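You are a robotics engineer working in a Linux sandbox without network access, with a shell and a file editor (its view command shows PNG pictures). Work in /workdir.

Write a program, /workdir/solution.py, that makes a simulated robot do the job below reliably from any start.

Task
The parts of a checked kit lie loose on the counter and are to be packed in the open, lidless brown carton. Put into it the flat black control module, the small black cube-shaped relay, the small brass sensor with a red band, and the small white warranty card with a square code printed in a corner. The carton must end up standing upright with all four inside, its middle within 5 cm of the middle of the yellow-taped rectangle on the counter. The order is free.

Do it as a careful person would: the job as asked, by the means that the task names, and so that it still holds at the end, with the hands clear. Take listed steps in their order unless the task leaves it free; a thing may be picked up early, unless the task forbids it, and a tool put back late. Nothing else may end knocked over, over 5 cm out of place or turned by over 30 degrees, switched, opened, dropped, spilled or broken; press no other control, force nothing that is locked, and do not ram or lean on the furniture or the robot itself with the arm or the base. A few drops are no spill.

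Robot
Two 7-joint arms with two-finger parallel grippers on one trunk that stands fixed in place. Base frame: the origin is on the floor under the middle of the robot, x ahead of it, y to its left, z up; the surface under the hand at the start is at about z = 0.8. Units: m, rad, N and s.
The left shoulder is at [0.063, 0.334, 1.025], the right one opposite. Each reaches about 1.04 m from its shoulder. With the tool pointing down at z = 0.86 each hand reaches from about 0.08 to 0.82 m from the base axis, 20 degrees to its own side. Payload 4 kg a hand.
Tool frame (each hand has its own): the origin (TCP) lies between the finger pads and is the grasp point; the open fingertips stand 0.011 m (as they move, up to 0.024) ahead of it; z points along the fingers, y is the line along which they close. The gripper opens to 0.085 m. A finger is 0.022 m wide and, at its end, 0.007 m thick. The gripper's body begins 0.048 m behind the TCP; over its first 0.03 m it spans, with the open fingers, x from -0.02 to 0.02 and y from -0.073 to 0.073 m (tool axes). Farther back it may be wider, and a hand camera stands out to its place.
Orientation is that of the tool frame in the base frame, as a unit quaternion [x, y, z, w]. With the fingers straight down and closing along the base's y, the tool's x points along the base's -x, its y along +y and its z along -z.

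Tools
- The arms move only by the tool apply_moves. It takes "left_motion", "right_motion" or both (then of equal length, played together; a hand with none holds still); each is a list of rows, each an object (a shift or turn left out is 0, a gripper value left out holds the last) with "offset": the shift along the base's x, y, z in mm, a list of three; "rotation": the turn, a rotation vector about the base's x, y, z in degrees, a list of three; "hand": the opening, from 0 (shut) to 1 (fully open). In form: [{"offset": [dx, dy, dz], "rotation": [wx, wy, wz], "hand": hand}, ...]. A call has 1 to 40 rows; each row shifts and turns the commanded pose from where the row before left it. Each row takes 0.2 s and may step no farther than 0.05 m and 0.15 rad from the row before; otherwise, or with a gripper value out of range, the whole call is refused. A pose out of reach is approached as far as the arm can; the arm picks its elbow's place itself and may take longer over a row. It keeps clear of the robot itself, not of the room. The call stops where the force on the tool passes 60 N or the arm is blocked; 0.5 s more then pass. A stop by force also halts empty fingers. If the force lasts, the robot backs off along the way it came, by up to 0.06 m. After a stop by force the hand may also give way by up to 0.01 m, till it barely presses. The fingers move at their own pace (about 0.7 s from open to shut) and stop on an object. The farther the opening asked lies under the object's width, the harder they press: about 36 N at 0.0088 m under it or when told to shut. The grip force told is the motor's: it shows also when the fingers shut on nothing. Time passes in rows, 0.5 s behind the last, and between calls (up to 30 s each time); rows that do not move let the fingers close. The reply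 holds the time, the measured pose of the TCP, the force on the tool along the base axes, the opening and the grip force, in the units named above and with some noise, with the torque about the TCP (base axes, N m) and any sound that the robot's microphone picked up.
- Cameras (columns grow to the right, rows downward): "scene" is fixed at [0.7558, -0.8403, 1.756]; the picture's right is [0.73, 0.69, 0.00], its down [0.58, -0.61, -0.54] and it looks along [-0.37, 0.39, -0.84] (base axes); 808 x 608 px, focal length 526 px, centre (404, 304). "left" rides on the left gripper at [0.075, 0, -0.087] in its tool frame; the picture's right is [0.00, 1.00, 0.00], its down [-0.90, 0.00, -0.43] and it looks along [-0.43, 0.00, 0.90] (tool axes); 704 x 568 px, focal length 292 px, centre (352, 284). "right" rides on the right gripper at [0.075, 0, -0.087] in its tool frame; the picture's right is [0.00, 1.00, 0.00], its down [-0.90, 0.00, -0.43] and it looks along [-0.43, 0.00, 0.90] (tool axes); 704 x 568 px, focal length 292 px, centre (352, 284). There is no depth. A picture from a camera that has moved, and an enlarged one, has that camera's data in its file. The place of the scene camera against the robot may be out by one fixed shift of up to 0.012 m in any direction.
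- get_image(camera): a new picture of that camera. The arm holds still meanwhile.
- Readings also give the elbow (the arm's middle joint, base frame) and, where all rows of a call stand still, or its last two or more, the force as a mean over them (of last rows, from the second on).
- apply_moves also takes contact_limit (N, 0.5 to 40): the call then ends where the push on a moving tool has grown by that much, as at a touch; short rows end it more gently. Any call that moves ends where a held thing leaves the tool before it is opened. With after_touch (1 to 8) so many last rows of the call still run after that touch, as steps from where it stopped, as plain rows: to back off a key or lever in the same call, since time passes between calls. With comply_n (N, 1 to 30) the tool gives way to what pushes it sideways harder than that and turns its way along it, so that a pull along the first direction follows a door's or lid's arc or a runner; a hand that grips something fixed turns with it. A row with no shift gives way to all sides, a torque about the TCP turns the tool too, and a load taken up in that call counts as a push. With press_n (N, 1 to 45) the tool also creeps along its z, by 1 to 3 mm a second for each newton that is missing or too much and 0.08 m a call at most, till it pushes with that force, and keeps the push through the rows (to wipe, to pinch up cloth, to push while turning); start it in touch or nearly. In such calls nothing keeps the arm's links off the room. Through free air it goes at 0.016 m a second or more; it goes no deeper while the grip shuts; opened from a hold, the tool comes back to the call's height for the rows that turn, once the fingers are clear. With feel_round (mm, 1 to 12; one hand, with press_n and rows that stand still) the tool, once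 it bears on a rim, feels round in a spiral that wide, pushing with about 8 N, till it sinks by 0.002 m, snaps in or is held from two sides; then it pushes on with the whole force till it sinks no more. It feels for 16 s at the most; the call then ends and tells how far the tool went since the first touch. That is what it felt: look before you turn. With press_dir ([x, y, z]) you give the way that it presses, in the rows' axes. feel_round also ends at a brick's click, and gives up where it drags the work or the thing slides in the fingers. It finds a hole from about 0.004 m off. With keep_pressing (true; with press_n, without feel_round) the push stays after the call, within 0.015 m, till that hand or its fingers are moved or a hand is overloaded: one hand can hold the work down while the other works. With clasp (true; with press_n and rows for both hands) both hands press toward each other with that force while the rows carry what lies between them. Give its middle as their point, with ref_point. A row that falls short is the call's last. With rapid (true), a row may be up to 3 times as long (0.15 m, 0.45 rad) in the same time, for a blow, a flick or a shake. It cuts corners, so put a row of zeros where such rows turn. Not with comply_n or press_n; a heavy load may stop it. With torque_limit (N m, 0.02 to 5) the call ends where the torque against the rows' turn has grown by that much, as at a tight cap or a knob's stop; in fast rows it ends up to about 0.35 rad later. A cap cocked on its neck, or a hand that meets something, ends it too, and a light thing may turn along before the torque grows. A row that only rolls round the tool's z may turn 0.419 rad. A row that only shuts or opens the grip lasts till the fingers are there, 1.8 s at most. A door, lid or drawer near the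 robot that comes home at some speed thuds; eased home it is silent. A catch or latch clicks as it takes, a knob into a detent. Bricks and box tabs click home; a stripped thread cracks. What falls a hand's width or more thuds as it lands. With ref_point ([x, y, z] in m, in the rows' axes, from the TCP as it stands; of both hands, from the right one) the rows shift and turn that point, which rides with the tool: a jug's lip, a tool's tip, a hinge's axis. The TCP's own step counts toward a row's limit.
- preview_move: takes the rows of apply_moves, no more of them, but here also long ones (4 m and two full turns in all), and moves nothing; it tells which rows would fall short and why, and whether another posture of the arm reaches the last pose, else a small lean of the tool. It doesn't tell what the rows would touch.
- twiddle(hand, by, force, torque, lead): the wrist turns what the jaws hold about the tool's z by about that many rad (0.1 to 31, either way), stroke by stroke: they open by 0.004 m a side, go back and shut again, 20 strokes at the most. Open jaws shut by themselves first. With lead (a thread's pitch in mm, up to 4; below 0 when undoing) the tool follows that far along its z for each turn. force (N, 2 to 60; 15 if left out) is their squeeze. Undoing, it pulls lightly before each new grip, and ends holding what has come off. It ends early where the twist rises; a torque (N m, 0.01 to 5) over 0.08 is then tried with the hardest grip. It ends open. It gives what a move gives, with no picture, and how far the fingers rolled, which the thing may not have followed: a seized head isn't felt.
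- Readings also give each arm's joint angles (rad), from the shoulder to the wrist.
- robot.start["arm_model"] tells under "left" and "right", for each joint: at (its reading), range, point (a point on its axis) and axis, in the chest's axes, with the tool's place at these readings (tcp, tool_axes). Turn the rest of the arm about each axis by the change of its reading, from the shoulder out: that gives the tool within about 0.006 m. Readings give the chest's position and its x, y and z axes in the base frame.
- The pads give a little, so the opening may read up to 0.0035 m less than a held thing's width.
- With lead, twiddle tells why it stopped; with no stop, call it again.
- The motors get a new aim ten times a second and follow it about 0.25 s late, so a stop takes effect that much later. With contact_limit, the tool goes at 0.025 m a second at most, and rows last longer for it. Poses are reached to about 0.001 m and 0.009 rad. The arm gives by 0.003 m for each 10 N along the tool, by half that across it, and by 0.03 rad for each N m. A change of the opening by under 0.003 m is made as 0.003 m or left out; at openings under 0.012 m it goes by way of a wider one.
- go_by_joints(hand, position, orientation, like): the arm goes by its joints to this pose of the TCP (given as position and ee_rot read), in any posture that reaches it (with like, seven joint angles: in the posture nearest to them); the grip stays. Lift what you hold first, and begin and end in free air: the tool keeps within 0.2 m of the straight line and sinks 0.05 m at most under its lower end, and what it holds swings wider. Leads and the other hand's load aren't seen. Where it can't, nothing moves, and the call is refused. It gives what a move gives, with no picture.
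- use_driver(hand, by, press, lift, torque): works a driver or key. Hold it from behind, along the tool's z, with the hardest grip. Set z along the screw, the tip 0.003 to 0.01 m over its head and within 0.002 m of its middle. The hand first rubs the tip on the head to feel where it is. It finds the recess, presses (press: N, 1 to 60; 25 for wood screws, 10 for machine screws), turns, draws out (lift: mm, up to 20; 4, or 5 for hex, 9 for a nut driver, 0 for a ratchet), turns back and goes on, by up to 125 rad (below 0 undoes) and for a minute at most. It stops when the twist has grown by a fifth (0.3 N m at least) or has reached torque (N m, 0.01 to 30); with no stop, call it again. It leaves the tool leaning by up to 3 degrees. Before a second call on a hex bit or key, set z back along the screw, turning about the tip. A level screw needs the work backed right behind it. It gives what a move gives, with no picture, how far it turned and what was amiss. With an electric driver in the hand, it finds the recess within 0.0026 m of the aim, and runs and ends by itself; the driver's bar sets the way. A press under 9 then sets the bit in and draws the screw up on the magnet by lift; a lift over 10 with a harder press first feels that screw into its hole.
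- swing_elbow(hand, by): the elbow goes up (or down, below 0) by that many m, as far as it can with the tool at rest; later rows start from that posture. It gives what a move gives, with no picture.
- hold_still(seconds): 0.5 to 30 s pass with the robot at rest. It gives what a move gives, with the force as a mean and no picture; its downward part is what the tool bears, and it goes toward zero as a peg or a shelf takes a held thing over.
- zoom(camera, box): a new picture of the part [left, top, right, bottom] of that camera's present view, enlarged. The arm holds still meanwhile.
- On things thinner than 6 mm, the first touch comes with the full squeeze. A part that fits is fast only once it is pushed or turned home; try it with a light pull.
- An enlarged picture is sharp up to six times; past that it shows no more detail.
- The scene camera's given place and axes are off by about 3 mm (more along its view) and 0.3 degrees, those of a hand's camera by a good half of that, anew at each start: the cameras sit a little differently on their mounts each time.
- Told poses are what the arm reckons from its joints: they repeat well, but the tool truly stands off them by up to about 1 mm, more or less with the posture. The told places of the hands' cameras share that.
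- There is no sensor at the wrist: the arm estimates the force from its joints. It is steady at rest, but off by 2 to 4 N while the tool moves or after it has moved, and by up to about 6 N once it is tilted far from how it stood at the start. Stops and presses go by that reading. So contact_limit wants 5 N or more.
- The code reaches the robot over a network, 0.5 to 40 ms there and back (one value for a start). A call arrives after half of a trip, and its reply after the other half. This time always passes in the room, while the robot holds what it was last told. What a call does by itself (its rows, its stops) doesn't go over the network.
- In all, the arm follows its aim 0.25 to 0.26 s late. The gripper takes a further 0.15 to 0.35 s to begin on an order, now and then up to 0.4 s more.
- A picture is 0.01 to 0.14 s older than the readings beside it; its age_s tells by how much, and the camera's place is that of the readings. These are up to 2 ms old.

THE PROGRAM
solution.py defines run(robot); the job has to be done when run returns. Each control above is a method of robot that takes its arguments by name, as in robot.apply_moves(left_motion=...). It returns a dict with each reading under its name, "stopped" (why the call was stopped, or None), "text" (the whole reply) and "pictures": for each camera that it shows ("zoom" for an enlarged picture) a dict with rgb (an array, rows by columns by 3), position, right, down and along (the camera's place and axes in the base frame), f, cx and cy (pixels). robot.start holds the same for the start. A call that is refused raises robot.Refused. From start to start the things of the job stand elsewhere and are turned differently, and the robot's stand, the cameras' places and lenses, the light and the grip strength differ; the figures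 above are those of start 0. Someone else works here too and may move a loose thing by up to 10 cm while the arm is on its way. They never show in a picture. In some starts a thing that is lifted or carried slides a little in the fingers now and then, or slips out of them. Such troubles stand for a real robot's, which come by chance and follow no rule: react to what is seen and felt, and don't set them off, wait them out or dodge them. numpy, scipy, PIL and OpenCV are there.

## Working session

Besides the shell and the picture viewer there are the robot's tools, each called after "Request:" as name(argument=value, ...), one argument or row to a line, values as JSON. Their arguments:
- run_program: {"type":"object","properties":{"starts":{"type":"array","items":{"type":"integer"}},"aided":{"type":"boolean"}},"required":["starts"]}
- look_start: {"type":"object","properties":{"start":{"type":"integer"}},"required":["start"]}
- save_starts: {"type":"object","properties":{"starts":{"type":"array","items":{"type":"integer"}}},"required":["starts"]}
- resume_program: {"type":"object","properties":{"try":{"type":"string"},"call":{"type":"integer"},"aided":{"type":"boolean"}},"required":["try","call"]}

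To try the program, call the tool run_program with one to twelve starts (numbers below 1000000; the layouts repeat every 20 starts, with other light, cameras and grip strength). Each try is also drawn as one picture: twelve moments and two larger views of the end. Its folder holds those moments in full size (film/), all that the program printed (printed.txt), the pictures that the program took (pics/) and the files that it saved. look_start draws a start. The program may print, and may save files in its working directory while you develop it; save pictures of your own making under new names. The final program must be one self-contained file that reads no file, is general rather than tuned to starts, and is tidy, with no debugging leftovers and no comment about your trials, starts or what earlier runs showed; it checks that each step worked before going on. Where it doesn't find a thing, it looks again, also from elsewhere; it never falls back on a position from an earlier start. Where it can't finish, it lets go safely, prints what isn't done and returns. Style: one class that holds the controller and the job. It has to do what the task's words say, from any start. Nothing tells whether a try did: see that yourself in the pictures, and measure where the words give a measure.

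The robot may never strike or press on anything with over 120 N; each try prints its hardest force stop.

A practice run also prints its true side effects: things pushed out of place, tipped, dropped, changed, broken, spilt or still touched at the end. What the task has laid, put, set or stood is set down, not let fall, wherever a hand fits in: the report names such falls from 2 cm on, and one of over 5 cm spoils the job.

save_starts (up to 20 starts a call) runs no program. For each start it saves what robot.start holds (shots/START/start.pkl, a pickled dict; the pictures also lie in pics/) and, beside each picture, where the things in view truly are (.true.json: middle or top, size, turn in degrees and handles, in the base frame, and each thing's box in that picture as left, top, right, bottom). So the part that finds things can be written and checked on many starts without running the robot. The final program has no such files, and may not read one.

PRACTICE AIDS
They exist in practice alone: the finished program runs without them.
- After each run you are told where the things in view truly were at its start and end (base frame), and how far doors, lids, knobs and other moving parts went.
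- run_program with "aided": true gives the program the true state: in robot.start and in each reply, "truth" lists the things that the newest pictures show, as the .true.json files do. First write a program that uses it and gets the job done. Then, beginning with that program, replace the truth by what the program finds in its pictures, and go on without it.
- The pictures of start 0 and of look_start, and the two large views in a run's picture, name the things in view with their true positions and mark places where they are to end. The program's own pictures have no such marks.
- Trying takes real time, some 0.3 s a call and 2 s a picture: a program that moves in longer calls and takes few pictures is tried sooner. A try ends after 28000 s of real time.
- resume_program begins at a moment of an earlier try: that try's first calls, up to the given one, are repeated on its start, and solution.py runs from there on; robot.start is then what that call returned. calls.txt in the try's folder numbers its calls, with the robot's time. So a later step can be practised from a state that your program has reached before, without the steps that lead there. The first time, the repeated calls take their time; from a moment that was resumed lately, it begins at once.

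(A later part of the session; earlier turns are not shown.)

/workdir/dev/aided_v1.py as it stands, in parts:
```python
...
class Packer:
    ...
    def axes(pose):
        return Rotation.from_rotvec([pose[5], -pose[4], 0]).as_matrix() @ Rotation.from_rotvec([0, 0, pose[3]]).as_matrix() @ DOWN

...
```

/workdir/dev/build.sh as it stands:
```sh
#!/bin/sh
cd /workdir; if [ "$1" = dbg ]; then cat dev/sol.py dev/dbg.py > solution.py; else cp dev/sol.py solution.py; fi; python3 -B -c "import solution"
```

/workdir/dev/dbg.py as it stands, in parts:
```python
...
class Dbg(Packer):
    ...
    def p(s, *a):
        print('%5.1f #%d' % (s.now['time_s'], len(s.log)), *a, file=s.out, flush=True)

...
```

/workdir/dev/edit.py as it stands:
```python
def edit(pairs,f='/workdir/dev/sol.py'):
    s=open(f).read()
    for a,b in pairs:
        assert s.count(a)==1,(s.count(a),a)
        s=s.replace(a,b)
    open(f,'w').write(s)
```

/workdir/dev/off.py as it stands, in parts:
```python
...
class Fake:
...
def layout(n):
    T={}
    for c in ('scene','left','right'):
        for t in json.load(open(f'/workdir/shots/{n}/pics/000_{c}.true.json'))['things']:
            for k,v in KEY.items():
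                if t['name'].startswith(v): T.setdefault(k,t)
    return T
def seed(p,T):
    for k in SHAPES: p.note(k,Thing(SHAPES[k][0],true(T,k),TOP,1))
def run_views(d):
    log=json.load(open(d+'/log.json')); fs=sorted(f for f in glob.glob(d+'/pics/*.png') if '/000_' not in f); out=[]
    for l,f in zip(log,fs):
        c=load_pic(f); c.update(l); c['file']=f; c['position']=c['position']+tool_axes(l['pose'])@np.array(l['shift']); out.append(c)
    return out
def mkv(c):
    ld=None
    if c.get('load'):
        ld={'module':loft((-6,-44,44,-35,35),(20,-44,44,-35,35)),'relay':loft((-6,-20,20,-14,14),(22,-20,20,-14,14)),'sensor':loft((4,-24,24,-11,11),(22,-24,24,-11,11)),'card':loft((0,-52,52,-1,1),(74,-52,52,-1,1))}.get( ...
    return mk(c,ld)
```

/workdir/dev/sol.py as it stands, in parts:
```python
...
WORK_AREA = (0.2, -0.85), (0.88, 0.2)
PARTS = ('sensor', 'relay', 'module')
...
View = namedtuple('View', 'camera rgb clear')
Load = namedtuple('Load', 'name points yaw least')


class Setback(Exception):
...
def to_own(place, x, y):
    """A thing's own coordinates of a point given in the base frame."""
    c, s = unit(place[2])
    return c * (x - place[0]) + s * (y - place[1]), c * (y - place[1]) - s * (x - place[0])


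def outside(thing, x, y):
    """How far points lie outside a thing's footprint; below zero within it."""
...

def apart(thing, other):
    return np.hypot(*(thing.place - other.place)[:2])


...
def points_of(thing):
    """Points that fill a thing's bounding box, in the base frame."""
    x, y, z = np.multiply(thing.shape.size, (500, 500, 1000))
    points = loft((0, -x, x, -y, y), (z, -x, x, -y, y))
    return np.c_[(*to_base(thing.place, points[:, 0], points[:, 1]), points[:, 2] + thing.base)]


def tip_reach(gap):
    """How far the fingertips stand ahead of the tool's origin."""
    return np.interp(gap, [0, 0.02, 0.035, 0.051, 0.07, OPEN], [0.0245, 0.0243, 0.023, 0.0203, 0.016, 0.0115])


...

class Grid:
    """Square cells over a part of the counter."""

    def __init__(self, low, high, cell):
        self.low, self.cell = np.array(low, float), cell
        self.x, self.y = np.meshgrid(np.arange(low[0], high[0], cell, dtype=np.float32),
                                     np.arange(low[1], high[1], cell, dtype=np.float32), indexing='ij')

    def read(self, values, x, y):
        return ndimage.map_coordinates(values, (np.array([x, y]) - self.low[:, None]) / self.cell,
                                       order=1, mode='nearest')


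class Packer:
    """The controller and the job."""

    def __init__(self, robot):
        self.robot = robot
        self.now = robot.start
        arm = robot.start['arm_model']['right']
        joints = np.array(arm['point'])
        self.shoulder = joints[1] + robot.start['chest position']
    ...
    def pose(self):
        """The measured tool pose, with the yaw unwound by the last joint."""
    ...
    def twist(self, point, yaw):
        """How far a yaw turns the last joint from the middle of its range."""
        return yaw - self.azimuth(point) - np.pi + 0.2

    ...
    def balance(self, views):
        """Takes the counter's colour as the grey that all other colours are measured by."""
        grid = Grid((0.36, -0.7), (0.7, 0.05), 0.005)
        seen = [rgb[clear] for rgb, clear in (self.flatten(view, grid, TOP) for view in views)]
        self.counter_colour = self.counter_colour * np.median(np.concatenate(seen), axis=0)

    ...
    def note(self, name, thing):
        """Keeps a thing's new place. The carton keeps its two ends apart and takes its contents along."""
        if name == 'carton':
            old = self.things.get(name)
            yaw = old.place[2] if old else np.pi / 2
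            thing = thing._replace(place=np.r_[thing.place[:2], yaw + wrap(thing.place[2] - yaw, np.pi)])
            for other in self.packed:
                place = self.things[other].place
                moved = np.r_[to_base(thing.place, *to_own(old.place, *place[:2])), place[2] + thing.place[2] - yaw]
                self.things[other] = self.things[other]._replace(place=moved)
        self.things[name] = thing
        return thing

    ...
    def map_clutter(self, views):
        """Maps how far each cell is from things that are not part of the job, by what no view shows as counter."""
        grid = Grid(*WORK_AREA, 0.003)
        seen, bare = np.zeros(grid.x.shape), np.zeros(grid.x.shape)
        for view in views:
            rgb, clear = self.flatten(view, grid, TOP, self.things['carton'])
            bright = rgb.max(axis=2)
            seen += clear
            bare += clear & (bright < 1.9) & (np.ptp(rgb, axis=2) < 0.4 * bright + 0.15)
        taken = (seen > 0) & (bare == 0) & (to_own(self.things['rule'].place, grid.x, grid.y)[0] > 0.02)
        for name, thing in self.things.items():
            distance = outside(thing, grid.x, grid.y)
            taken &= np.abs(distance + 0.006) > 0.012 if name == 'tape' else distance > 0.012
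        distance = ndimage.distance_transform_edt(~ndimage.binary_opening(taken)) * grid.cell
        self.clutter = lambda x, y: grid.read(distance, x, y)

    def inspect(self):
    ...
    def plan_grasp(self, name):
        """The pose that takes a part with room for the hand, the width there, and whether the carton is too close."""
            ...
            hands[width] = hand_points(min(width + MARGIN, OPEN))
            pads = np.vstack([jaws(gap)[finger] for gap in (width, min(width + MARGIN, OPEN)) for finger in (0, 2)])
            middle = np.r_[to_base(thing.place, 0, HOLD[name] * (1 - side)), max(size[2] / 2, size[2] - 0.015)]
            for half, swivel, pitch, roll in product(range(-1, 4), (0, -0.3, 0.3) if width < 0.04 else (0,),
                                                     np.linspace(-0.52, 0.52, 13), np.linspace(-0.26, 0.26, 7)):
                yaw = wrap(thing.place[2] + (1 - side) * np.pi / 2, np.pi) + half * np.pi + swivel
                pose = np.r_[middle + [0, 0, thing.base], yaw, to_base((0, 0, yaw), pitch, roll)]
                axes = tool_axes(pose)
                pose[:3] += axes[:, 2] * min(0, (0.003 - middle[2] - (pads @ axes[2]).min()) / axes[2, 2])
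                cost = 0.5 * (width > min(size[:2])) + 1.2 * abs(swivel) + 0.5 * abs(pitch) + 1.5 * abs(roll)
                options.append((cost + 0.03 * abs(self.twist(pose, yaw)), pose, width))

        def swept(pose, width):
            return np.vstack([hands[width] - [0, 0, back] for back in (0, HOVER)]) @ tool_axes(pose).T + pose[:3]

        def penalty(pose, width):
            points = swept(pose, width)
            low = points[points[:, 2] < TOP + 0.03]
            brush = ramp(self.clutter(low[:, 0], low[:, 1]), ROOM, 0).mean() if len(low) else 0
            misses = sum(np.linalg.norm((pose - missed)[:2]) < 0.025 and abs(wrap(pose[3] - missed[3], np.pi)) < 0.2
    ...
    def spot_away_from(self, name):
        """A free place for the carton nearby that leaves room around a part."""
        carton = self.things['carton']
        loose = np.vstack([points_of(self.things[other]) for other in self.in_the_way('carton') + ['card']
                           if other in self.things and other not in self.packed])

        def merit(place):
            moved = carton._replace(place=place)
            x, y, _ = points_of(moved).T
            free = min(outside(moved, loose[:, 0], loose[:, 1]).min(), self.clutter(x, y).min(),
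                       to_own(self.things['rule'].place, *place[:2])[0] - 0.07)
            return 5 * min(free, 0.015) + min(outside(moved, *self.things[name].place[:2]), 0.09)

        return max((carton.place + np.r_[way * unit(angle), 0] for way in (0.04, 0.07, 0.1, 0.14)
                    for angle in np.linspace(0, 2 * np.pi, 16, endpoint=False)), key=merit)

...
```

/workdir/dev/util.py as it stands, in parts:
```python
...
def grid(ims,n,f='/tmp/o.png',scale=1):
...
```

```bash
cd /workdir; grep "==\|SAB\|PLAN\|SPOT\|take\|TRUTH\|SETBACK\|STOP" runs/011_start123/dbg.txt | sed 's/array//g; s/np.float64//g; s/np.True_/T/; s/np.False_/F/' | cut -c1-170 | sed -n 22,36p; cat > /tmp/e.py <<'E'
exec(open('/workdir/dev/edit.py').read())
edit([
("""                pose[:3] += axes[:, 2] * min(0, (0.003 - middle[2] - (pads @ axes[2]).min()) / axes[2, 2])
                cost = 0.5 * (width > min(size[:2])) + 1.2 * abs(swivel) + 0.5 * abs(pitch) + 1.5 * abs(roll)
                options.append((cost + 0.03 * abs(self.twist(pose, yaw)), pose, width))
""","""                short = max(0, (middle[2] + (pads @ axes[2]).min() - 0.003) / axes[2, 2])
                pose[:3] -= short * axes[:, 2]
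                cost = 0.5 * (width > min(size[:2])) + 1.2 * abs(swivel) + 0.5 * abs(pitch) + 1.5 * abs(roll)
                cost += 0.03 * abs(self.twist(pose, yaw)) + 500 * max(0, short + 0.002 - tip_reach(width))
                options.append((cost, pose, width))
""")])
E
python /tmp/e.py; python dev/off2.py | cut -c1-175 | awk 'NR<=3 || /^1[589]/'
cat > /tmp/a.py <<'E'
exec(open('/workdir/dev/off.py').read())
ims=[]
for r in ('009_start111','009_start112','009_start113','009_start114','009_start115','009_start106'):
    vs=run_views(f'/workdir/runs/{r}'); T=layout(int(r[-3:])%20); p=Packer(Fake()); p.counter_colour=np.float32(vs[-1]['colour']); seed(p,T)
    p.map_clutter([mkv(x) for x in vs[:10]]); g=Grid(*WORK_AREA,0.002)
    im=np.dstack([np.clip(p.clutter(g.x.ravel(),g.y.ravel()).reshape(g.x.shape)/0.02,0,1)*160]*3)
    ca=p.things['carton']; s=r
    for n,t in p.things.items():
        if n not in('tape','rule'): im[outside(t,g.x,g.y)<0]=(200,200,255) if n!='carton' else (160,110,60)
    for k,col in zip(PARTS,((255,0,0),(0,255,0),(255,255,0))):
        old=p.things[k]; d=old.place[:2]-ca.place[:2]; d/=np.hypot(*d); t=old
        while outside(ca,*points_of(t)[:,:2].T).min()>0.005: t=t._replace(place=t.place-np.r_[d*0.002,0])
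        p.things[k]=t; pose,w,h=p.plan_grasp(k); q=p.spot_away_from(k); m=ca._replace(place=q)
        p.things['carton']=m; h2=p.plan_grasp(k)[2]; p.things['carton']=ca
        s+=' | %s w%.0f %s hem %d->%d'%(k,w*1e3,np.degrees(to_own((0,0,pose[3]),*pose[4:])).round(),h,h2)
        im[np.abs(outside(m,g.x,g.y))<0.002]=col; im[outside(t,g.x,g.y)<0]=col; p.things[k]=old
    print(s); ims.append(im[::-1,::-1])
grid(ims,3,scale=0.9)
E
python /tmp/a.py
```

```text
226.1 #40 take carton [ 0.398 -0.281  0.882  1.619  0.002 -0.004] gap 0.0027 31.2
229.6 #40 STOP stopped in row 6 (right hand): the held thing left the tool; the commanded pose is now the measured one err [-0.018 -0.    -0.     0.005  0.    -0.   ] at 
231.8 #40 SETBACK
235.6 #40 TRUTH carton moved [-0.033  0.048  0.   ]
240.2 #44 == pack_part module
246.5 #47 PLAN module (([ 0.428, -0.027,  0.819,  4.12 ,  0.   ,  0.   ]), 0.07, F)
258.5 #48 take module [ 0.428 -0.027  0.819  4.118 -0.004 -0.   ] gap 0.07 35.7
279.6 #51 == carry_carton [ 0.695 -0.611  1.569]
290.3 #52 take carton [ 0.365 -0.233  0.883  4.768 -0.006 -0.003] gap 0.0027 31.0
309.9 #52 TRUTH carton moved [ 0.268 -0.381  0.   ]
311.5 #54 == pack_card
335.5 #58 TRUTH card moved [-0.123  0.003  0.   ]
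351.1 #61 take card [ 0.312 -0.628  0.8    1.567  1.563  0.   ] gap 0.0014 35.6
 0 | sen w21 sw  0 p -0 r  0 room 33 >  55 -28 z16 p  0 r-20 | rel w28 sw  0 p -0 r 10 room 10 >  50  28 z19 p  0 r 20 | mod w70 sw  0 p  0 r -0 room 99 > -25  -0 z26 p -0 r 1
 1 | sen w21 sw  0 p 10 r  0 room  9 >  55 -21 z19 p  0 r-20 | rel w28 sw  0 p  0 r -0 room 22 >  50  28 z21 p  0 r-20 | mod w70 sw  0 p -0 r  0 room 15 > -25  -0 z26 p -0 r 1
 2 | sen w21 sw  0 p-15 r  0 room  8 >  55 -21 z18 p-10 r 20 | rel w28 sw  0 p  0 r -0 room 61 >  50  28 z21 p  0 r 20 | mod w70 sw  0 p -0 r -5 room 15 > -25   0 z20 p  0 r-1
15 | sen w21 sw  0 p -5 r  0 room 99 >  55 -21 z18 p  0 r-20 | rel w28 sw  0 p -0 r  0 room  8 >  50  28 z21 p  0 r-20 | mod w70 sw  0 p  0 r -0 room 99 > -25  -0 z26 p  0 r 1
18 | sen w44 sw  0 p  5 r  0 room  8 >  45 -28 z21 p  0 r-20 | rel w28 sw  0 p  0 r -0 room 99 >  50  28 z21 p  0 r-20 | mod w70 sw  0 p -0 r  0 room 99 > -25   0 z26 p  0 r 1
19 | sen w21 sw  0 p-10 r  0 room 23 >  55 -28 z16 p-10 r-20 | rel w28 sw  0 p -5 r -0 room 10 >  50  28 z22 p  0 r-20 | mod w70 sw  0 p  0 r  0 room 99 > -25  -0 z26 p  0 r 1
009_start111 | sensor w21 [25. -0.] hem 0->0 | relay w37 [25. -5.] hem 0->1 | module w70 [-25.   5.] hem 0->0
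009_start112 | sensor w44 [10.  0.] hem 0->0 | relay w28 [10.  0.] hem 0->0 | module w70 [-15.   0.] hem 0->0
009_start113 | sensor w44 [20.  0.] hem 1->0 | relay w28 [-5.  0.] hem 0->0 | module w70 [0. 0.] hem 0->0
009_start114 | sensor w44 [20.  0.] hem 0->0 | relay w28 [30. -0.] hem 0->0 | module w70 [-5. 10.] hem 1->0
009_start115 | sensor w21 [20. -0.] hem 0->0 | relay w28 [10.  0.] hem 1->0 | module w70 [-15.  -0.] hem 0->0
009_start106 | sensor w21 [25.  0.] hem 1->0 | relay w37 [10.  0.] hem 0->0 | module w70 [-5. 10.] hem 1->0
```

View /tmp/o.png

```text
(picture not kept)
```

```bash
cd /workdir; cp dev/sol.py dev/sol_011.py; cat > /tmp/e.py <<'E'
exec(open('/workdir/dev/edit.py').read())
s=open('/workdir/dev/sol.py').read()
a=s.index('class Grid:'); b=s.index('class Packer:')
old=s[a:b]
edit([
(old,''),
("Load = namedtuple('Load', 'name points yaw least')\n","Load = namedtuple('Load', 'name points yaw least')\nGrid = namedtuple('Grid', 'x y low cell')\n"),
("def apart(thing, other):","""def grid_over(low, high, cell):
    \"\"\"Square cells over the part of the counter between two corners.\"\"\"
    x, y = (np.arange(a, b, cell, dtype=np.float32) for a, b in zip(low, high))
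    return Grid(*np.meshgrid(x, y, indexing='ij'), np.array(low, float), cell)


def apart(thing, other):"""),
("        self.clutter = lambda x, y: grid.read(distance, x, y)\n",
"""        self.clutter = lambda x, y: ndimage.map_coordinates(
            distance, (np.array([x, y]) - grid.low[:, None]) / grid.cell, order=1, mode='nearest')
"""),
("for way in (0.04, 0.07, 0.1, 0.14)","for way in (0.04, 0.07, 0.1, 0.14, 0.19)"),
("            for other in self.packed:\n","            for other in self.packed & set(self.things):\n"),
])
s=open('/workdir/dev/sol.py').read()
s=s.replace('grid = Grid(','grid = grid_over(')
s=s.replace("""        grid = grid_over(np.subtract(low, radius + 0.004), np.add(high, radius + 0.004), 0.0015 if radius < 0.04 else 0.002)
""","""        border = radius + 0.004
        grid = grid_over(np.subtract(low, border), np.add(high, border), 0.0015 if radius < 0.04 else 0.002)
""")
open('/workdir/dev/sol.py','w').write(s)
E
python /tmp/e.py; sed -i 's/g=Grid(/g=grid_over(/' dev/off*.py /tmp/a.py; awk 'length>120{print FILENAME": "FNR}' dev/sol.py; python -m pyflakes dev/sol.py 2>&1 | head; python /tmp/a.py; dev/build.sh; cmp solution.py dev/sol.py && echo clean; grep -n "open(\|truth\|start[0-9]\|print(" solution.py; grep -n -B3 -A3 "^class " solution.py
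```

```text
python3.13: No module named pyflakes
009_start111 | sensor w21 [25. -0.] hem 0->0 | relay w37 [25. -5.] hem 0->0 | module w70 [-25.   5.] hem 0->0
009_start112 | sensor w44 [10.  0.] hem 0->0 | relay w28 [10.  0.] hem 0->0 | module w70 [-15.   0.] hem 0->0
009_start113 | sensor w44 [20.  0.] hem 1->0 | relay w28 [-5.  0.] hem 0->0 | module w70 [0. 0.] hem 0->0
009_start114 | sensor w44 [20.  0.] hem 0->0 | relay w28 [30. -0.] hem 0->0 | module w70 [-5. 10.] hem 1->0
009_start115 | sensor w21 [20. -0.] hem 0->0 | relay w28 [10.  0.] hem 1->0 | module w70 [-15.  -0.] hem 0->0
009_start106 | sensor w21 [25.  0.] hem 1->0 | relay w37 [10.  0.] hem 0->0 | module w70 [-5. 10.] hem 1->0
clean
934:            print(f'Setback: {trouble}.')
938:            print(f'The hand could not be drawn back: {refusal}')
958:            print('Not done: the carton is not in the rectangle.' if step == 'carton' else
961:            print('All four are in the carton, and it stands in the rectangle.')
35-Grid = namedtuple('Grid', 'x y low cell')
36-
37-
38:class Setback(Exception):
39-    """A step did not work out."""
40-
41-
--
212-SLOT = {'sensor': (0.055, -0.028), 'relay': (0.055, 0.028), 'module': (-0.025, 0.0), 'card': (-0.02, 0.0)}
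213-
214-
215:class Packer:
216-    """The controller and the job."""
217-
218-    def __init__(self, robot):
```

```bash
cd /workdir; ls; wc -l solution.py; diff solution.py dev/sol.py && echo same; python3 -c "import ast;ast.parse(open('solution.py').read())"
```

```text
dev
pics
runs
shots
solution.py
start0
965 solution.py
same
```

```bash
cd /workdir; sed -n 1,500p solution.py
```

```text
"""Packs the kit into the carton and stands the carton in the taped rectangle.

The right arm does the work and its camera does the looking. A thing's place is (x, y, yaw). A tool pose is
(x, y, z, yaw, lean x, lean y): fingers straight down, turned by yaw, then tilted toward the lean vector by its length.
"""
from collections import Counter, namedtuple
from contextlib import suppress
from itertools import product

import cv2
import numpy as np
from scipy import ndimage
from scipy.spatial.transform import Rotation

TOP = 0.8          # height of the counter
FLOOR = 0.004      # thickness of the carton's floor
WALL = 0.003       # thickness of the carton's walls
OPEN = 0.085       # widest opening of the jaws
CARRY = 0.945      # tool height at which a held part clears the carton
ROOM = 0.007       # clearance wanted around the hand
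HOVER = 0.045      # distance from which a part is seen once more before it is taken
MARGIN = 0.016     # how much wider than a part the jaws come down
RELEASE = 0.011    # how far the jaws open to let go in the carton
EDGE = -0.011      # the counter's edge, from the middle of the rule that runs along it
OVERHANG = 0.031   # how far the card is slid over that edge
PRESS_AT = 0.015   # how far behind the card's middle the fingertips press on it
TRIES = 6          # attempts at each step
WORK_AREA = (0.2, -0.85), (0.88, 0.2)
PARTS = ('sensor', 'relay', 'module')

Shape = namedtuple('Shape', 'size plane least terms')
Thing = namedtuple('Thing', 'shape place base score')
View = namedtuple('View', 'camera rgb clear')
Load = namedtuple('Load', 'name points yaw least')
Grid = namedtuple('Grid', 'x y low cell')


class Setback(Exception):
    """A step did not work out."""


def unit(angle):
    return np.array([np.cos(angle), np.sin(angle)])


def wrap(angle, period=2 * np.pi):
    return (angle + period / 2) % period - period / 2


def ramp(value, low, high):
    return np.clip((value - low) / (high - low), 0, 1)


def to_base(place, x, y):
    """Base coordinates of a point given in a thing's own frame."""
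    c, s = unit(place[2])
    return place[0] + c * x - s * y, place[1] + s * x + c * y


def to_own(place, x, y):
    """A thing's own coordinates of a point given in the base frame."""
    c, s = unit(place[2])
    return c * (x - place[0]) + s * (y - place[1]), c * (y - place[1]) - s * (x - place[0])


def outside(thing, x, y):
    """How far points lie outside a thing's footprint; below zero within it."""
    u, v = to_own(thing.place, x, y)
    if thing.shape is TUB:
        return np.hypot(u, v) - TUB.size[0] / 2
    du, dv = np.abs(u) - thing.shape.size[0] / 2, np.abs(v) - thing.shape.size[1] / 2
    return np.hypot(np.maximum(du, 0), np.maximum(dv, 0)) + np.minimum(np.maximum(du, dv), 0)


def around(thing, distance):
    """The area that reaches so far from a thing's middle, as two corners."""
    return thing.place[:2] - distance, thing.place[:2] + distance


def grid_over(low, high, cell):
    """Square cells over the part of the counter between two corners."""
    x, y = (np.arange(a, b, cell, dtype=np.float32) for a, b in zip(low, high))
    return Grid(*np.meshgrid(x, y, indexing='ij'), np.array(low, float), cell)


def apart(thing, other):
    return np.hypot(*(thing.place - other.place)[:2])


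def top_of(thing):
    return thing.base + thing.shape.size[2]


def clearance(beside, above):
    """The least distance from a solid of points that lie so far beside it and so far above its top."""
    return (np.hypot(np.maximum(beside, 0), np.maximum(above, 0)) + np.minimum(np.maximum(beside, above), 0)).min()


def tool_axes(pose):
    tilt, turn = Rotation.from_rotvec([pose[5], -pose[4], 0]), Rotation.from_rotvec([0, 0, pose[3]])
    return (tilt * turn).as_matrix() * [-1, 1, -1]


def raised(pose, height):
    return pose + [0, 0, height, 0, 0, 0]


def loft(*sections):
    """Points that fill a solid given by cross-sections (z, x0, x1, y0, y1; mm)."""
    points = []
    for a, b in zip(sections, sections[1:]):
        for z, x0, x1, y0, y1 in np.linspace(a, b, 2 + int(abs(b[0] - a[0]) / 6)):
            points += product(np.linspace(x0, x1, 2 + int((x1 - x0) / 8)),
                              np.linspace(y0, y1, 2 + int((y1 - y0) / 8)), [z])
    return np.array(points) / 1000


def points_of(thing):
    """Points that fill a thing's bounding box, in the base frame."""
    x, y, z = np.multiply(thing.shape.size, (500, 500, 1000))
    points = loft((0, -x, x, -y, y), (z, -x, x, -y, y))
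    return np.c_[(*to_base(thing.place, points[:, 0], points[:, 1]), points[:, 2] + thing.base)]


def tip_reach(gap):
    """How far the fingertips stand ahead of the tool's origin."""
    return np.interp(gap, [0, 0.02, 0.035, 0.051, 0.07, OPEN], [0.0245, 0.0243, 0.023, 0.0203, 0.016, 0.0115])


def jaws(gap):
    """The pads, links and palm of the gripper, each as points in the tool frame."""
    g, tip = gap * 500, tip_reach(gap) * 1000
    knuckle, span = np.interp(g, [0, 21, 42], [-63, -74, -88]), np.interp(g, [0, 21, 42], [62, 68, 69])
    pad = loft((tip, -11, 11, g, g + 7), (tip - 6, -11, 11, g, g + 13), (tip - 39, -11, 11, g, g + 13))
    links = loft((tip - 39, -14, 14, g, g + 32), (knuckle, -20, 20, 10, span), (-100, -20, 20, 10, 45))
    palm = loft((-56, -20, 20, -35, 35), (-100, -20, 20, -45, 45))
    return [pad, links, pad * [1, -1, 1], links * [1, -1, 1], palm]


def hand_points(gap):
    """The whole hand with its cameras, as points in the tool frame."""
    return np.vstack(jaws(gap) + [loft((-83, -55, 98, -22, 22), (-120, -55, 98, -22, 22)),
                                  loft((-100, -38, 38, -42, 42), (-137, -42, 77, -45, 45))])


def term(cue, *boxes):
    """A cue that is expected on boxes (x0, x1, y0, y1; mm, own frame), as its name and sample points."""
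    points = []
    for x0, x1, y0, y1 in boxes:
        most = 24 if x0 == x1 or y0 == y1 else 6
        counts = [int(min(most, 1 + span / 2)) for span in (x1 - x0, y1 - y0)]
        points += product(np.linspace(x0, x1, counts[0]), np.linspace(y0, y1, counts[1]))
    return cue, np.array(points) / 1000


def ring(cue, radius, start=0, end=360):
    return cue, unit(np.radians(np.linspace(start, end, 24))).T * radius / 1000


def outline(x0, x1, y0, y1):
    """The four straight edges of a rectangle."""
    return ([term('edge x', (x, x, y0 + 2, y1 - 2)) for x in (x0, x1)]
            + [term('edge y', (x0 + 2, x1 - 2, y, y)) for y in (y0, y1)])


def sides(cue, x, y, width):
    """A cue along each side of a centred rectangle with half sizes x and y, in a band that reaches inward."""
    return [term(cue, box) for box in ((-x, width - x, -y, y), (x - width, x, -y, y),
                                       (-x, x, -y, width - y), (-x, x, y - width, y))]


def black_block(length, width, height, least):
    x, y = length / 2, width / 2
    return Shape((length / 1000, width / 1000, height / 1000), height / 1000, least,
                 outline(-x, x, -y, y) + [term('black', (3 - x, x - 3, 3 - y, y - 3))])


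# The ways each thing can lie: its size, the height at which it is matched, the least score and what it looks like.
TUB = Shape((0.076, 0.076, 0.087), 0.086, 0.55,
            [ring('edge y' if a % 180 else 'edge x', 37, a - 20, a + 20) for a in range(0, 360, 90)]
            + [ring('white', 35.5), ring('not red', 30)])
SHAPES = {
    'carton': [Shape((0.2, 0.13, 0.088), 0.088, 0.62, outline(-99.5, 99.5, -64.5, 64.5) + sides('brown', 95, 60, 8))],
    'tape': [Shape((0.25, 0.18, 0.0), 0.0, 0.6, sides('brass', 123, 88, 8) + outline(-125, 125, -90, 90))],
    'rule': [Shape((0.022, 0.4, 0.0), 0.0, 0.5,
                   [term('edge x', (x, x, -200, 200)) for x in (-11, 11)]
                   + [term('teal', (-8, 8, -200, 200)), term('black', (15, 25, -200, 200))])],
    'tub': [TUB],
    'card': [Shape((0.105, 0.075, 0.001), 0.0, 0.62,
                   outline(-52.5, 52.5, -37.5, 37.5) + [term('white', (-48, 48, -33, 33))]
                   + sides('not white', 60, 45, 3))],
    'module': [black_block(88, 70, 26, 0.58), black_block(88, 26, 70, 0.7), black_block(70, 26, 88, 0.7)],
    'relay': [Shape((0.028, 0.037, 0.026), 0.026, 0.58,
                    outline(-14, 14, -18.5, 7) + [term('black', (-11, 11, -16, 4)), term('brass', (-6, 6, 10, 16))]),
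              Shape((0.028, 0.026, 0.037), 0.026, 0.53,
                    outline(-14, 14, -13, 13)
                    + [term('black', (x - 3, x + 3, y - 3, y + 3)) for x, y in product((-9, 9), (-8, 8))]
                    + [term('brass', (x - 2, x + 2, y - 1, y + 1)) for x, y in ((-8, 0), (8, 0), (0, -8), (0, 8))])],
    'sensor': [Shape((0.021, 0.044, 0.018), 0.01, 0.58,
                     [term('red', (-5, 5, 4, 11)), term('not red', (-14, -11, 4, 12), (11, 14, 4, 12)),
                      term('not red', (-6, 6, 17, 22)), term('not red', (-7, 7, -8, -2)),
                      term('brass', (-8, 8, -4, -1)), term('brass', (-3, 3, -20, -8)),
                      term('not brass', (-9, -4, 17, 23), (4, 9, 17, 23)),
                      term('edge x', (-7.5, -7.5, 4, 10), (7.5, 7.5, 4, 10)),
                      term('edge x', (-5, -5, -20, -8), (5, 5, -20, -8)),
                      term('edge x', (-1.5, -1.5, 16, 21), (1.5, 1.5, 16, 21)),
                      term('edge y', (-10, -7, -6, -6), (7, 10, -6, -6), (-2, 2, -22, -22))])],
}

# Where each part is held along its own y, and where it goes: along and across the carton from its middle.
HOLD = {'sensor': -0.003, 'relay': -0.004, 'module': 0.0}
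SLOT = {'sensor': (0.055, -0.028), 'relay': (0.055, 0.028), 'module': (-0.025, 0.0), 'card': (-0.02, 0.0)}


class Packer:
    """The controller and the job."""

    def __init__(self, robot):
        self.robot = robot
        self.now = robot.start
        arm = robot.start['arm_model']['right']
        joints = np.array(arm['point'])
        self.shoulder = joints[1] + robot.start['chest position']
        self.hand_length = np.linalg.norm(arm['tcp'] - joints[5])
        self.reach = np.linalg.norm(joints[3] - joints[1]) + np.linalg.norm(joints[5] - joints[3]) - 0.02
        self.camera_shift = np.zeros(3)
        self.counter_colour = np.ones(3, np.float32)
        self.things = {}
        self.doubted = {}
        self.missed = []
        self.packed = set()
        self.clutter = None
        self.load = None

    # ------------------------------------------------------------------ moving

    def azimuth(self, point):
        return np.arctan2(point[1] - self.shoulder[1], point[0] - self.shoulder[0])

    def pose(self):
        """The measured tool pose, with the yaw unwound by the last joint."""
        position = self.now['right_position']
        _, y, z = Rotation.from_quat(self.now['right_ee_rot']).as_matrix().T
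        flat = max(np.hypot(z[0], z[1]), 1e-9)
        lean = z[:2] / flat * np.arctan2(flat, -z[2])
        y = Rotation.from_rotvec([-lean[1], lean[0], 0]).apply(y)
        rough = self.azimuth(position) + np.pi + self.now['right_joint angles'][6]
        return np.array([*position, rough + wrap(np.arctan2(-y[0], y[1]) - rough), *lean])

    def twist(self, point, yaw):
        """How far a yaw turns the last joint from the middle of its range."""
        return yaw - self.azimuth(point) - np.pi + 0.2

    def handy(self, point, yaw, period=np.pi):
        """The yaw, give or take whole periods, that leaves the last joint the most room."""
        twist = self.twist(point, yaw)
        return yaw - twist + wrap(twist, period)

    def wrist(self, pose):
        return pose[:3] - self.hand_length * tool_axes(pose)[:, 2]

    def in_reach(self, pose):
        return 0.27 < np.linalg.norm(self.wrist(pose) - self.shoulder) < self.reach

    def reachable(self, point, yaw, lean=(0, 0)):
        """A pose at the point, leaning outward or inward no more than it takes to bring it in reach."""
        outward = unit(self.azimuth(point))
        poses = (np.array([*point, yaw, *(lean + sign * extra * outward)])
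                 for extra in np.arange(0, 0.7, 0.01) for sign in (1, -1))
        return next(filter(self.in_reach, poses), np.array([*point, yaw, *lean]))

    def move(self, *poses, step=0.04, turn=0.12, gap=None, **options):
        """Goes through the poses in straight lines; returns why it was stopped, if it was."""
        path = [self.pose()]
        for goal in poses:
            change = goal - path[-1]
            size = max(np.linalg.norm(change[:3]) / step, (abs(change[3]) + np.linalg.norm(change[4:])) / turn)
            path += list(np.linspace(path[-1], goal, int(size) + 2)[1:])
        rows = [{'offset': (1000 * (b - a)[:3]).tolist(),
                 'rotation': Rotation.from_matrix(tool_axes(b) @ tool_axes(a).T).as_rotvec(degrees=True).tolist()}
                for a, b in zip(path, path[1:])]
        if gap is not None:
            rows[0]['hand'] = float(min(gap / OPEN, 1))
        if not options:
            rows += [{}, {}]
        for first in range(0, len(rows), 40):
            self.now = self.robot.apply_moves(right_motion=rows[first:first + 40], **options)
            if self.now['stopped']:
                break
        return self.now['stopped']

    def go(self, *poses, **options):
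        """A move that has to arrive, with whatever is held still in the jaws."""
        stopped = self.move(*poses, **options)
        self.check_hold()
        if stopped or np.linalg.norm((self.pose() - poses[-1])[:3]) > 0.01:
            raise Setback(f'the hand did not arrive ({stopped})')

    def travel(self, pose, gap=None):
        """Goes to a pose above the things on the counter, straight up at first if the hand is low."""
        here = self.pose()
        way = [self.reachable((*here[:2], CARRY), here[3], here[4:])] if here[2] < CARRY - 0.015 else []
        self.go(*way, pose, gap=gap, step=0.04 if self.load is None else 0.03)
        if self.unwind():
            self.go(pose)

    def unwind(self):
        """Turns the shoulder back to face the wrist: with the upper arm upright it drifts round toward its stop."""
        pose, joints = self.pose(), self.now['right_joint angles']
        facing = self.azimuth(self.wrist(pose))
        if joints[1] > 0.35 or abs(joints[0] - facing) < 0.5:
            return False
        self.move(self.reachable((*pose[:2], max(pose[2], 1.02)), pose[3], pose[4:]))
        with suppress(self.robot.Refused):
            self.now = self.robot.go_by_joints(
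                hand='right', position=self.now['right_position'], orientation=self.now['right_ee_rot'],
                like=[float(facing), abs(joints[1]), 0.0, *joints[3:]])
        return True

    def touch_down(self, pose, slow=0.02):
        """Lowers the hand toward a pose till it touches; returns the height that was left to go."""
        if self.pose()[2] < pose[2] + slow or not self.move(raised(pose, slow), step=0.005, contact_limit=8):
            self.move(pose, step=0.002, contact_limit=5)
        return self.pose()[2] - pose[2]

    def grip(self, gap):
        self.now = self.robot.apply_moves(right_motion=[{'hand': float(min(gap / OPEN, 1))}])
        return self.now['right_finger_gap']

    def take(self, name, least, most):
        """Shuts the jaws on a thing whose width lies between two bounds, and notes how it lies in the tool frame."""
        gap = self.grip(0)
        if not least < gap < most:
            self.grip(gap + 0.014)
            raise Setback(f'the jaws shut to {1000 * gap:.1f} mm, which is not the {name}')
        pose, thing = self.pose(), self.things[name]
        points = (points_of(thing) - pose[:3]) @ tool_axes(pose)
        self.load = Load(name, points, thing.place[2] - pose[3], min(least, 0.5 * gap))

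    def check_hold(self):
        """Notices a thing that has left the jaws."""
        if self.load is None:
            return
        if self.now['stopped']:
            self.grip(0)
        if self.now['right_finger_gap'] < self.load.least:
            raise Setback(f'the {self.unload()} slipped out of the jaws')

    def unload(self):
        """Expects the load below the hand from now on, and returns its name."""
        name, points, yaw, _ = self.load
        pose, thing = self.pose(), self.things[name]
        middle = pose[:3] + tool_axes(pose) @ points.mean(axis=0)
        self.note(name, thing._replace(place=np.r_[middle[:2], pose[3] + yaw]))
        self.load = None
        return name

    def release(self, gap):
        self.unload()
        self.grip(gap)

    def let_go(self):
        """Sets down whatever is held, right below the hand, and lifts the hand clear."""
        if self.load is not None:
            pose = self.pose()
            lowest = (self.load.points @ tool_axes(pose).T)[:, 2].min()
            self.touch_down(raised(pose, TOP - 0.004 - lowest - pose[2]))
            self.release(self.now['right_finger_gap'] + 0.014)
        pose = self.pose()
        self.move(self.reachable((*pose[:2], max(pose[2], 0.98)), pose[3], pose[4:]), step=0.02)
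        self.unwind()

    def park_left_arm(self):
        shift = (np.array([0.4, 0.3, 1.15]) - self.now['left_position']) * 1000 / 14
        self.now = self.robot.apply_moves(left_motion=[{'offset': shift.tolist(), 'rotation': [0, 0, -3]}] * 14)

    # ------------------------------------------------------------------ seeing

    @staticmethod
    def pixels(camera, x, y, z):
        """Column and row at which a camera shows points of the base frame."""
        offset = [value - np.float32(origin) for value, origin in zip((x, y, z), camera['position'])]
        right, down, along = (sum(np.float32(a) * b for a, b in zip(camera[axis], offset))
                              for axis in ('right', 'down', 'along'))
        scale = camera['f'] / np.maximum(along, 0.005)
        return np.float32(right * scale + camera['cx']), np.float32(down * scale + camera['cy'])

    def look(self):
        """A picture of the hand camera, with a mask of what the hand and its load leave clear."""
        camera = dict(self.robot.get_image(camera='right')['pictures']['right'])
        pose = self.pose()
        axes = tool_axes(pose)
        clear = np.pad(np.ones(np.subtract(camera['rgb'].shape[:2], 2), np.uint8), 1)
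        for solid in jaws(self.now['right_finger_gap']) + ([self.load.points] if self.load else []):
            shown = np.stack(self.pixels(camera, *(solid @ axes.T + pose[:3]).T), axis=1)
            cv2.fillConvexPoly(clear, cv2.convexHull(np.int32(shown)), 0)
        camera['position'] = camera['position'] + axes @ self.camera_shift
        return View(camera, camera['rgb'], cv2.erode(clear, np.ones((19, 19), np.uint8)))

    def look_at(self, point, yaw, offsets, height):
        """Views of a point from above, with the tool at these offsets along and across its yaw."""
        views = []
        for offset in offsets:
            spot = to_base((*point[:2], yaw), *offset)
            self.travel(self.reachable((*spot, height), yaw), gap=None if self.load else OPEN)
            views.append(self.look())
        return views

    def flatten(self, view, grid, z, carton=None):
        """A view laid on the level plane at height z, and where nothing hides that plane."""
        u, v = self.pixels(view.camera, grid.x, grid.y, np.float32(z))
        rgb = cv2.remap(view.rgb, u, v, cv2.INTER_LINEAR, borderMode=cv2.BORDER_REPLICATE)
        clear = cv2.remap(view.clear, u, v, cv2.INTER_NEAREST) > 0
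        if carton:
            clear &= ~self.behind_walls(carton, view.camera['position'], grid, z)
        return rgb.astype(np.float32) / self.counter_colour, clear

    @staticmethod
    def behind_walls(carton, eye, grid, z):
        """The cells at height z that the carton's walls hide from an eye."""
        share = np.float32(max(top_of(carton) - z, 0) / (eye[2] - z))
        own = to_own(np.float32(carton.place), grid.x, grid.y)
        enter, leave, inside = 0, 1, True
        for p, e, size in zip(own, to_own(carton.place, eye[0], eye[1]), carton.shape.size):
            way = (np.float32(e) - p) * share + 1e-9
            a, b = (-size / 2 - 0.003 - p) / way, (size / 2 + 0.003 - p) / way
            enter, leave = np.maximum(enter, np.minimum(a, b)), np.minimum(leave, np.maximum(a, b))
            inside = inside & (np.maximum(np.abs(p), np.abs(p + way)) < size / 2 - 0.004)
        return (enter < leave) & ~inside

    def balance(self, views):
        """Takes the counter's colour as the grey that all other colours are measured by."""
        grid = grid_over((0.36, -0.7), (0.7, 0.05), 0.005)
        seen = [rgb[clear] for rgb, clear in (self.flatten(view, grid, TOP) for view in views)]
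        self.counter_colour = self.counter_colour * np.median(np.concatenate(seen), axis=0)

    @staticmethod
    def colour_cue(name, rgb):
        r, g, b = rgb[..., 0], rgb[..., 1], rgb[..., 2]
        if name == 'red':
            return ramp((r - 1.5 * g + 0.5 * b) / (r + 0.2), 0.15, 0.35)
        if name == 'brass':
            return ramp((np.minimum(r, g) - b) / (g + 0.3), 0.08, 0.28)
        if name == 'brown':
            return ramp((r - b) / (r + 0.3), 0.08, 0.2) * ramp(r, 0.4, 0.8)
        if name == 'teal':
            return ramp((np.minimum(g, b) - r) / (g + 0.3), -0.02, 0.08) * ramp(g, 1.4, 2.0)
        if name == 'white':
            return ramp(np.minimum(r, b), 1.6, 2.2)
        return ramp(g, 2.6, 1.8) * ramp((r - b) / (r + 0.3), 0.3, 0.18)

    def cue_maps(self, views, grid, shape, base):
        """The cues that a shape asks for on its plane, averaged over the views that show each cell.

        Edges are kept as the cosine and sine of twice their direction, so that texture and parallax cancel out.
        """
        z = base + shape.plane
        carton = None if shape is SHAPES['carton'][0] else self.things.get('carton')
        colours = {cue.split()[-1] for cue, _ in shape.terms if not cue.startswith('edge')}
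        maps = {name: np.zeros(grid.x.shape, np.float32) for name in colours | {'cos', 'sin'}}
        total = np.zeros(grid.x.shape, np.float32)
        for view in views:
            rgb, clear = self.flatten(view, grid, z, carton)
            if not clear.any():
                continue
            eye = np.float32(view.camera['position'])
            weight = clear * (0.09 / ((grid.x - eye[0]) ** 2 + (grid.y - eye[1]) ** 2 + (eye[2] - z) ** 2)) ** 2
            level = np.log(cv2.GaussianBlur(rgb, (0, 0), max(0.6, 0.0006 / grid.cell)) + 0.3)
            gx = cv2.Sobel(level, cv2.CV_32F, 0, 1, scale=0.001 / 8 / grid.cell)
            gy = cv2.Sobel(level, cv2.CV_32F, 1, 0, scale=0.001 / 8 / grid.cell)
            xx, yy, xy = (cv2.transform(a, np.full((1, 3), 1 / 3)) for a in (gx * gx, gy * gy, gx * gy))
            strength = weight / (xx + yy + (0.03 if grid.cell < 0.0015 else 0.018) ** 2)
            maps['cos'] += (xx - yy) * strength
            maps['sin'] += 2 * xy * strength
            for name in colours:
                maps[name] += weight * self.colour_cue(name, rgb)
            total += weight
        maps = {name: values / np.maximum(total, 1e-6) for name, values in maps.items()}
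        maps.update({'not ' + name: (total > 0) - maps[name] for name in colours})
        maps['blind'] = (total == 0).astype(np.float32)
        return maps

    @staticmethod
    def match(maps, grid, shape, allowed, yaws):
        """For each allowed cell, the best place of a shape centred there and its score.

        The score is the geometric mean of the shape's terms, so all of them have to show. Unseen cells count a little.
        """
        cells = np.flatnonzero(allowed)
        best, best_yaw = np.zeros(len(cells)), np.zeros(len(cells))
        for yaw in yaws:
            across = np.float32(np.cos(2 * yaw)) * maps['cos'] + np.float32(np.sin(2 * yaw)) * maps['sin']
            alive, total = np.arange(len(cells)), np.zeros(len(cells))
            for cue, points in shape.terms:
                values = {'edge x': across, 'edge y': -across}[cue] if cue.startswith('edge') else maps[cue]
                di, dj = np.rint(np.array(to_base((0, 0, yaw), *points.T)) / grid.cell).astype(int)
                index = cells[alive, None] + di * grid.x.shape[1] + dj
                value = (values + 0.3 * maps['blind']).take(index, mode='clip').mean(axis=1)
                total[alive] += np.log(np.maximum(value, 0) + 0.05)
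                if len(alive) > 3000:
```

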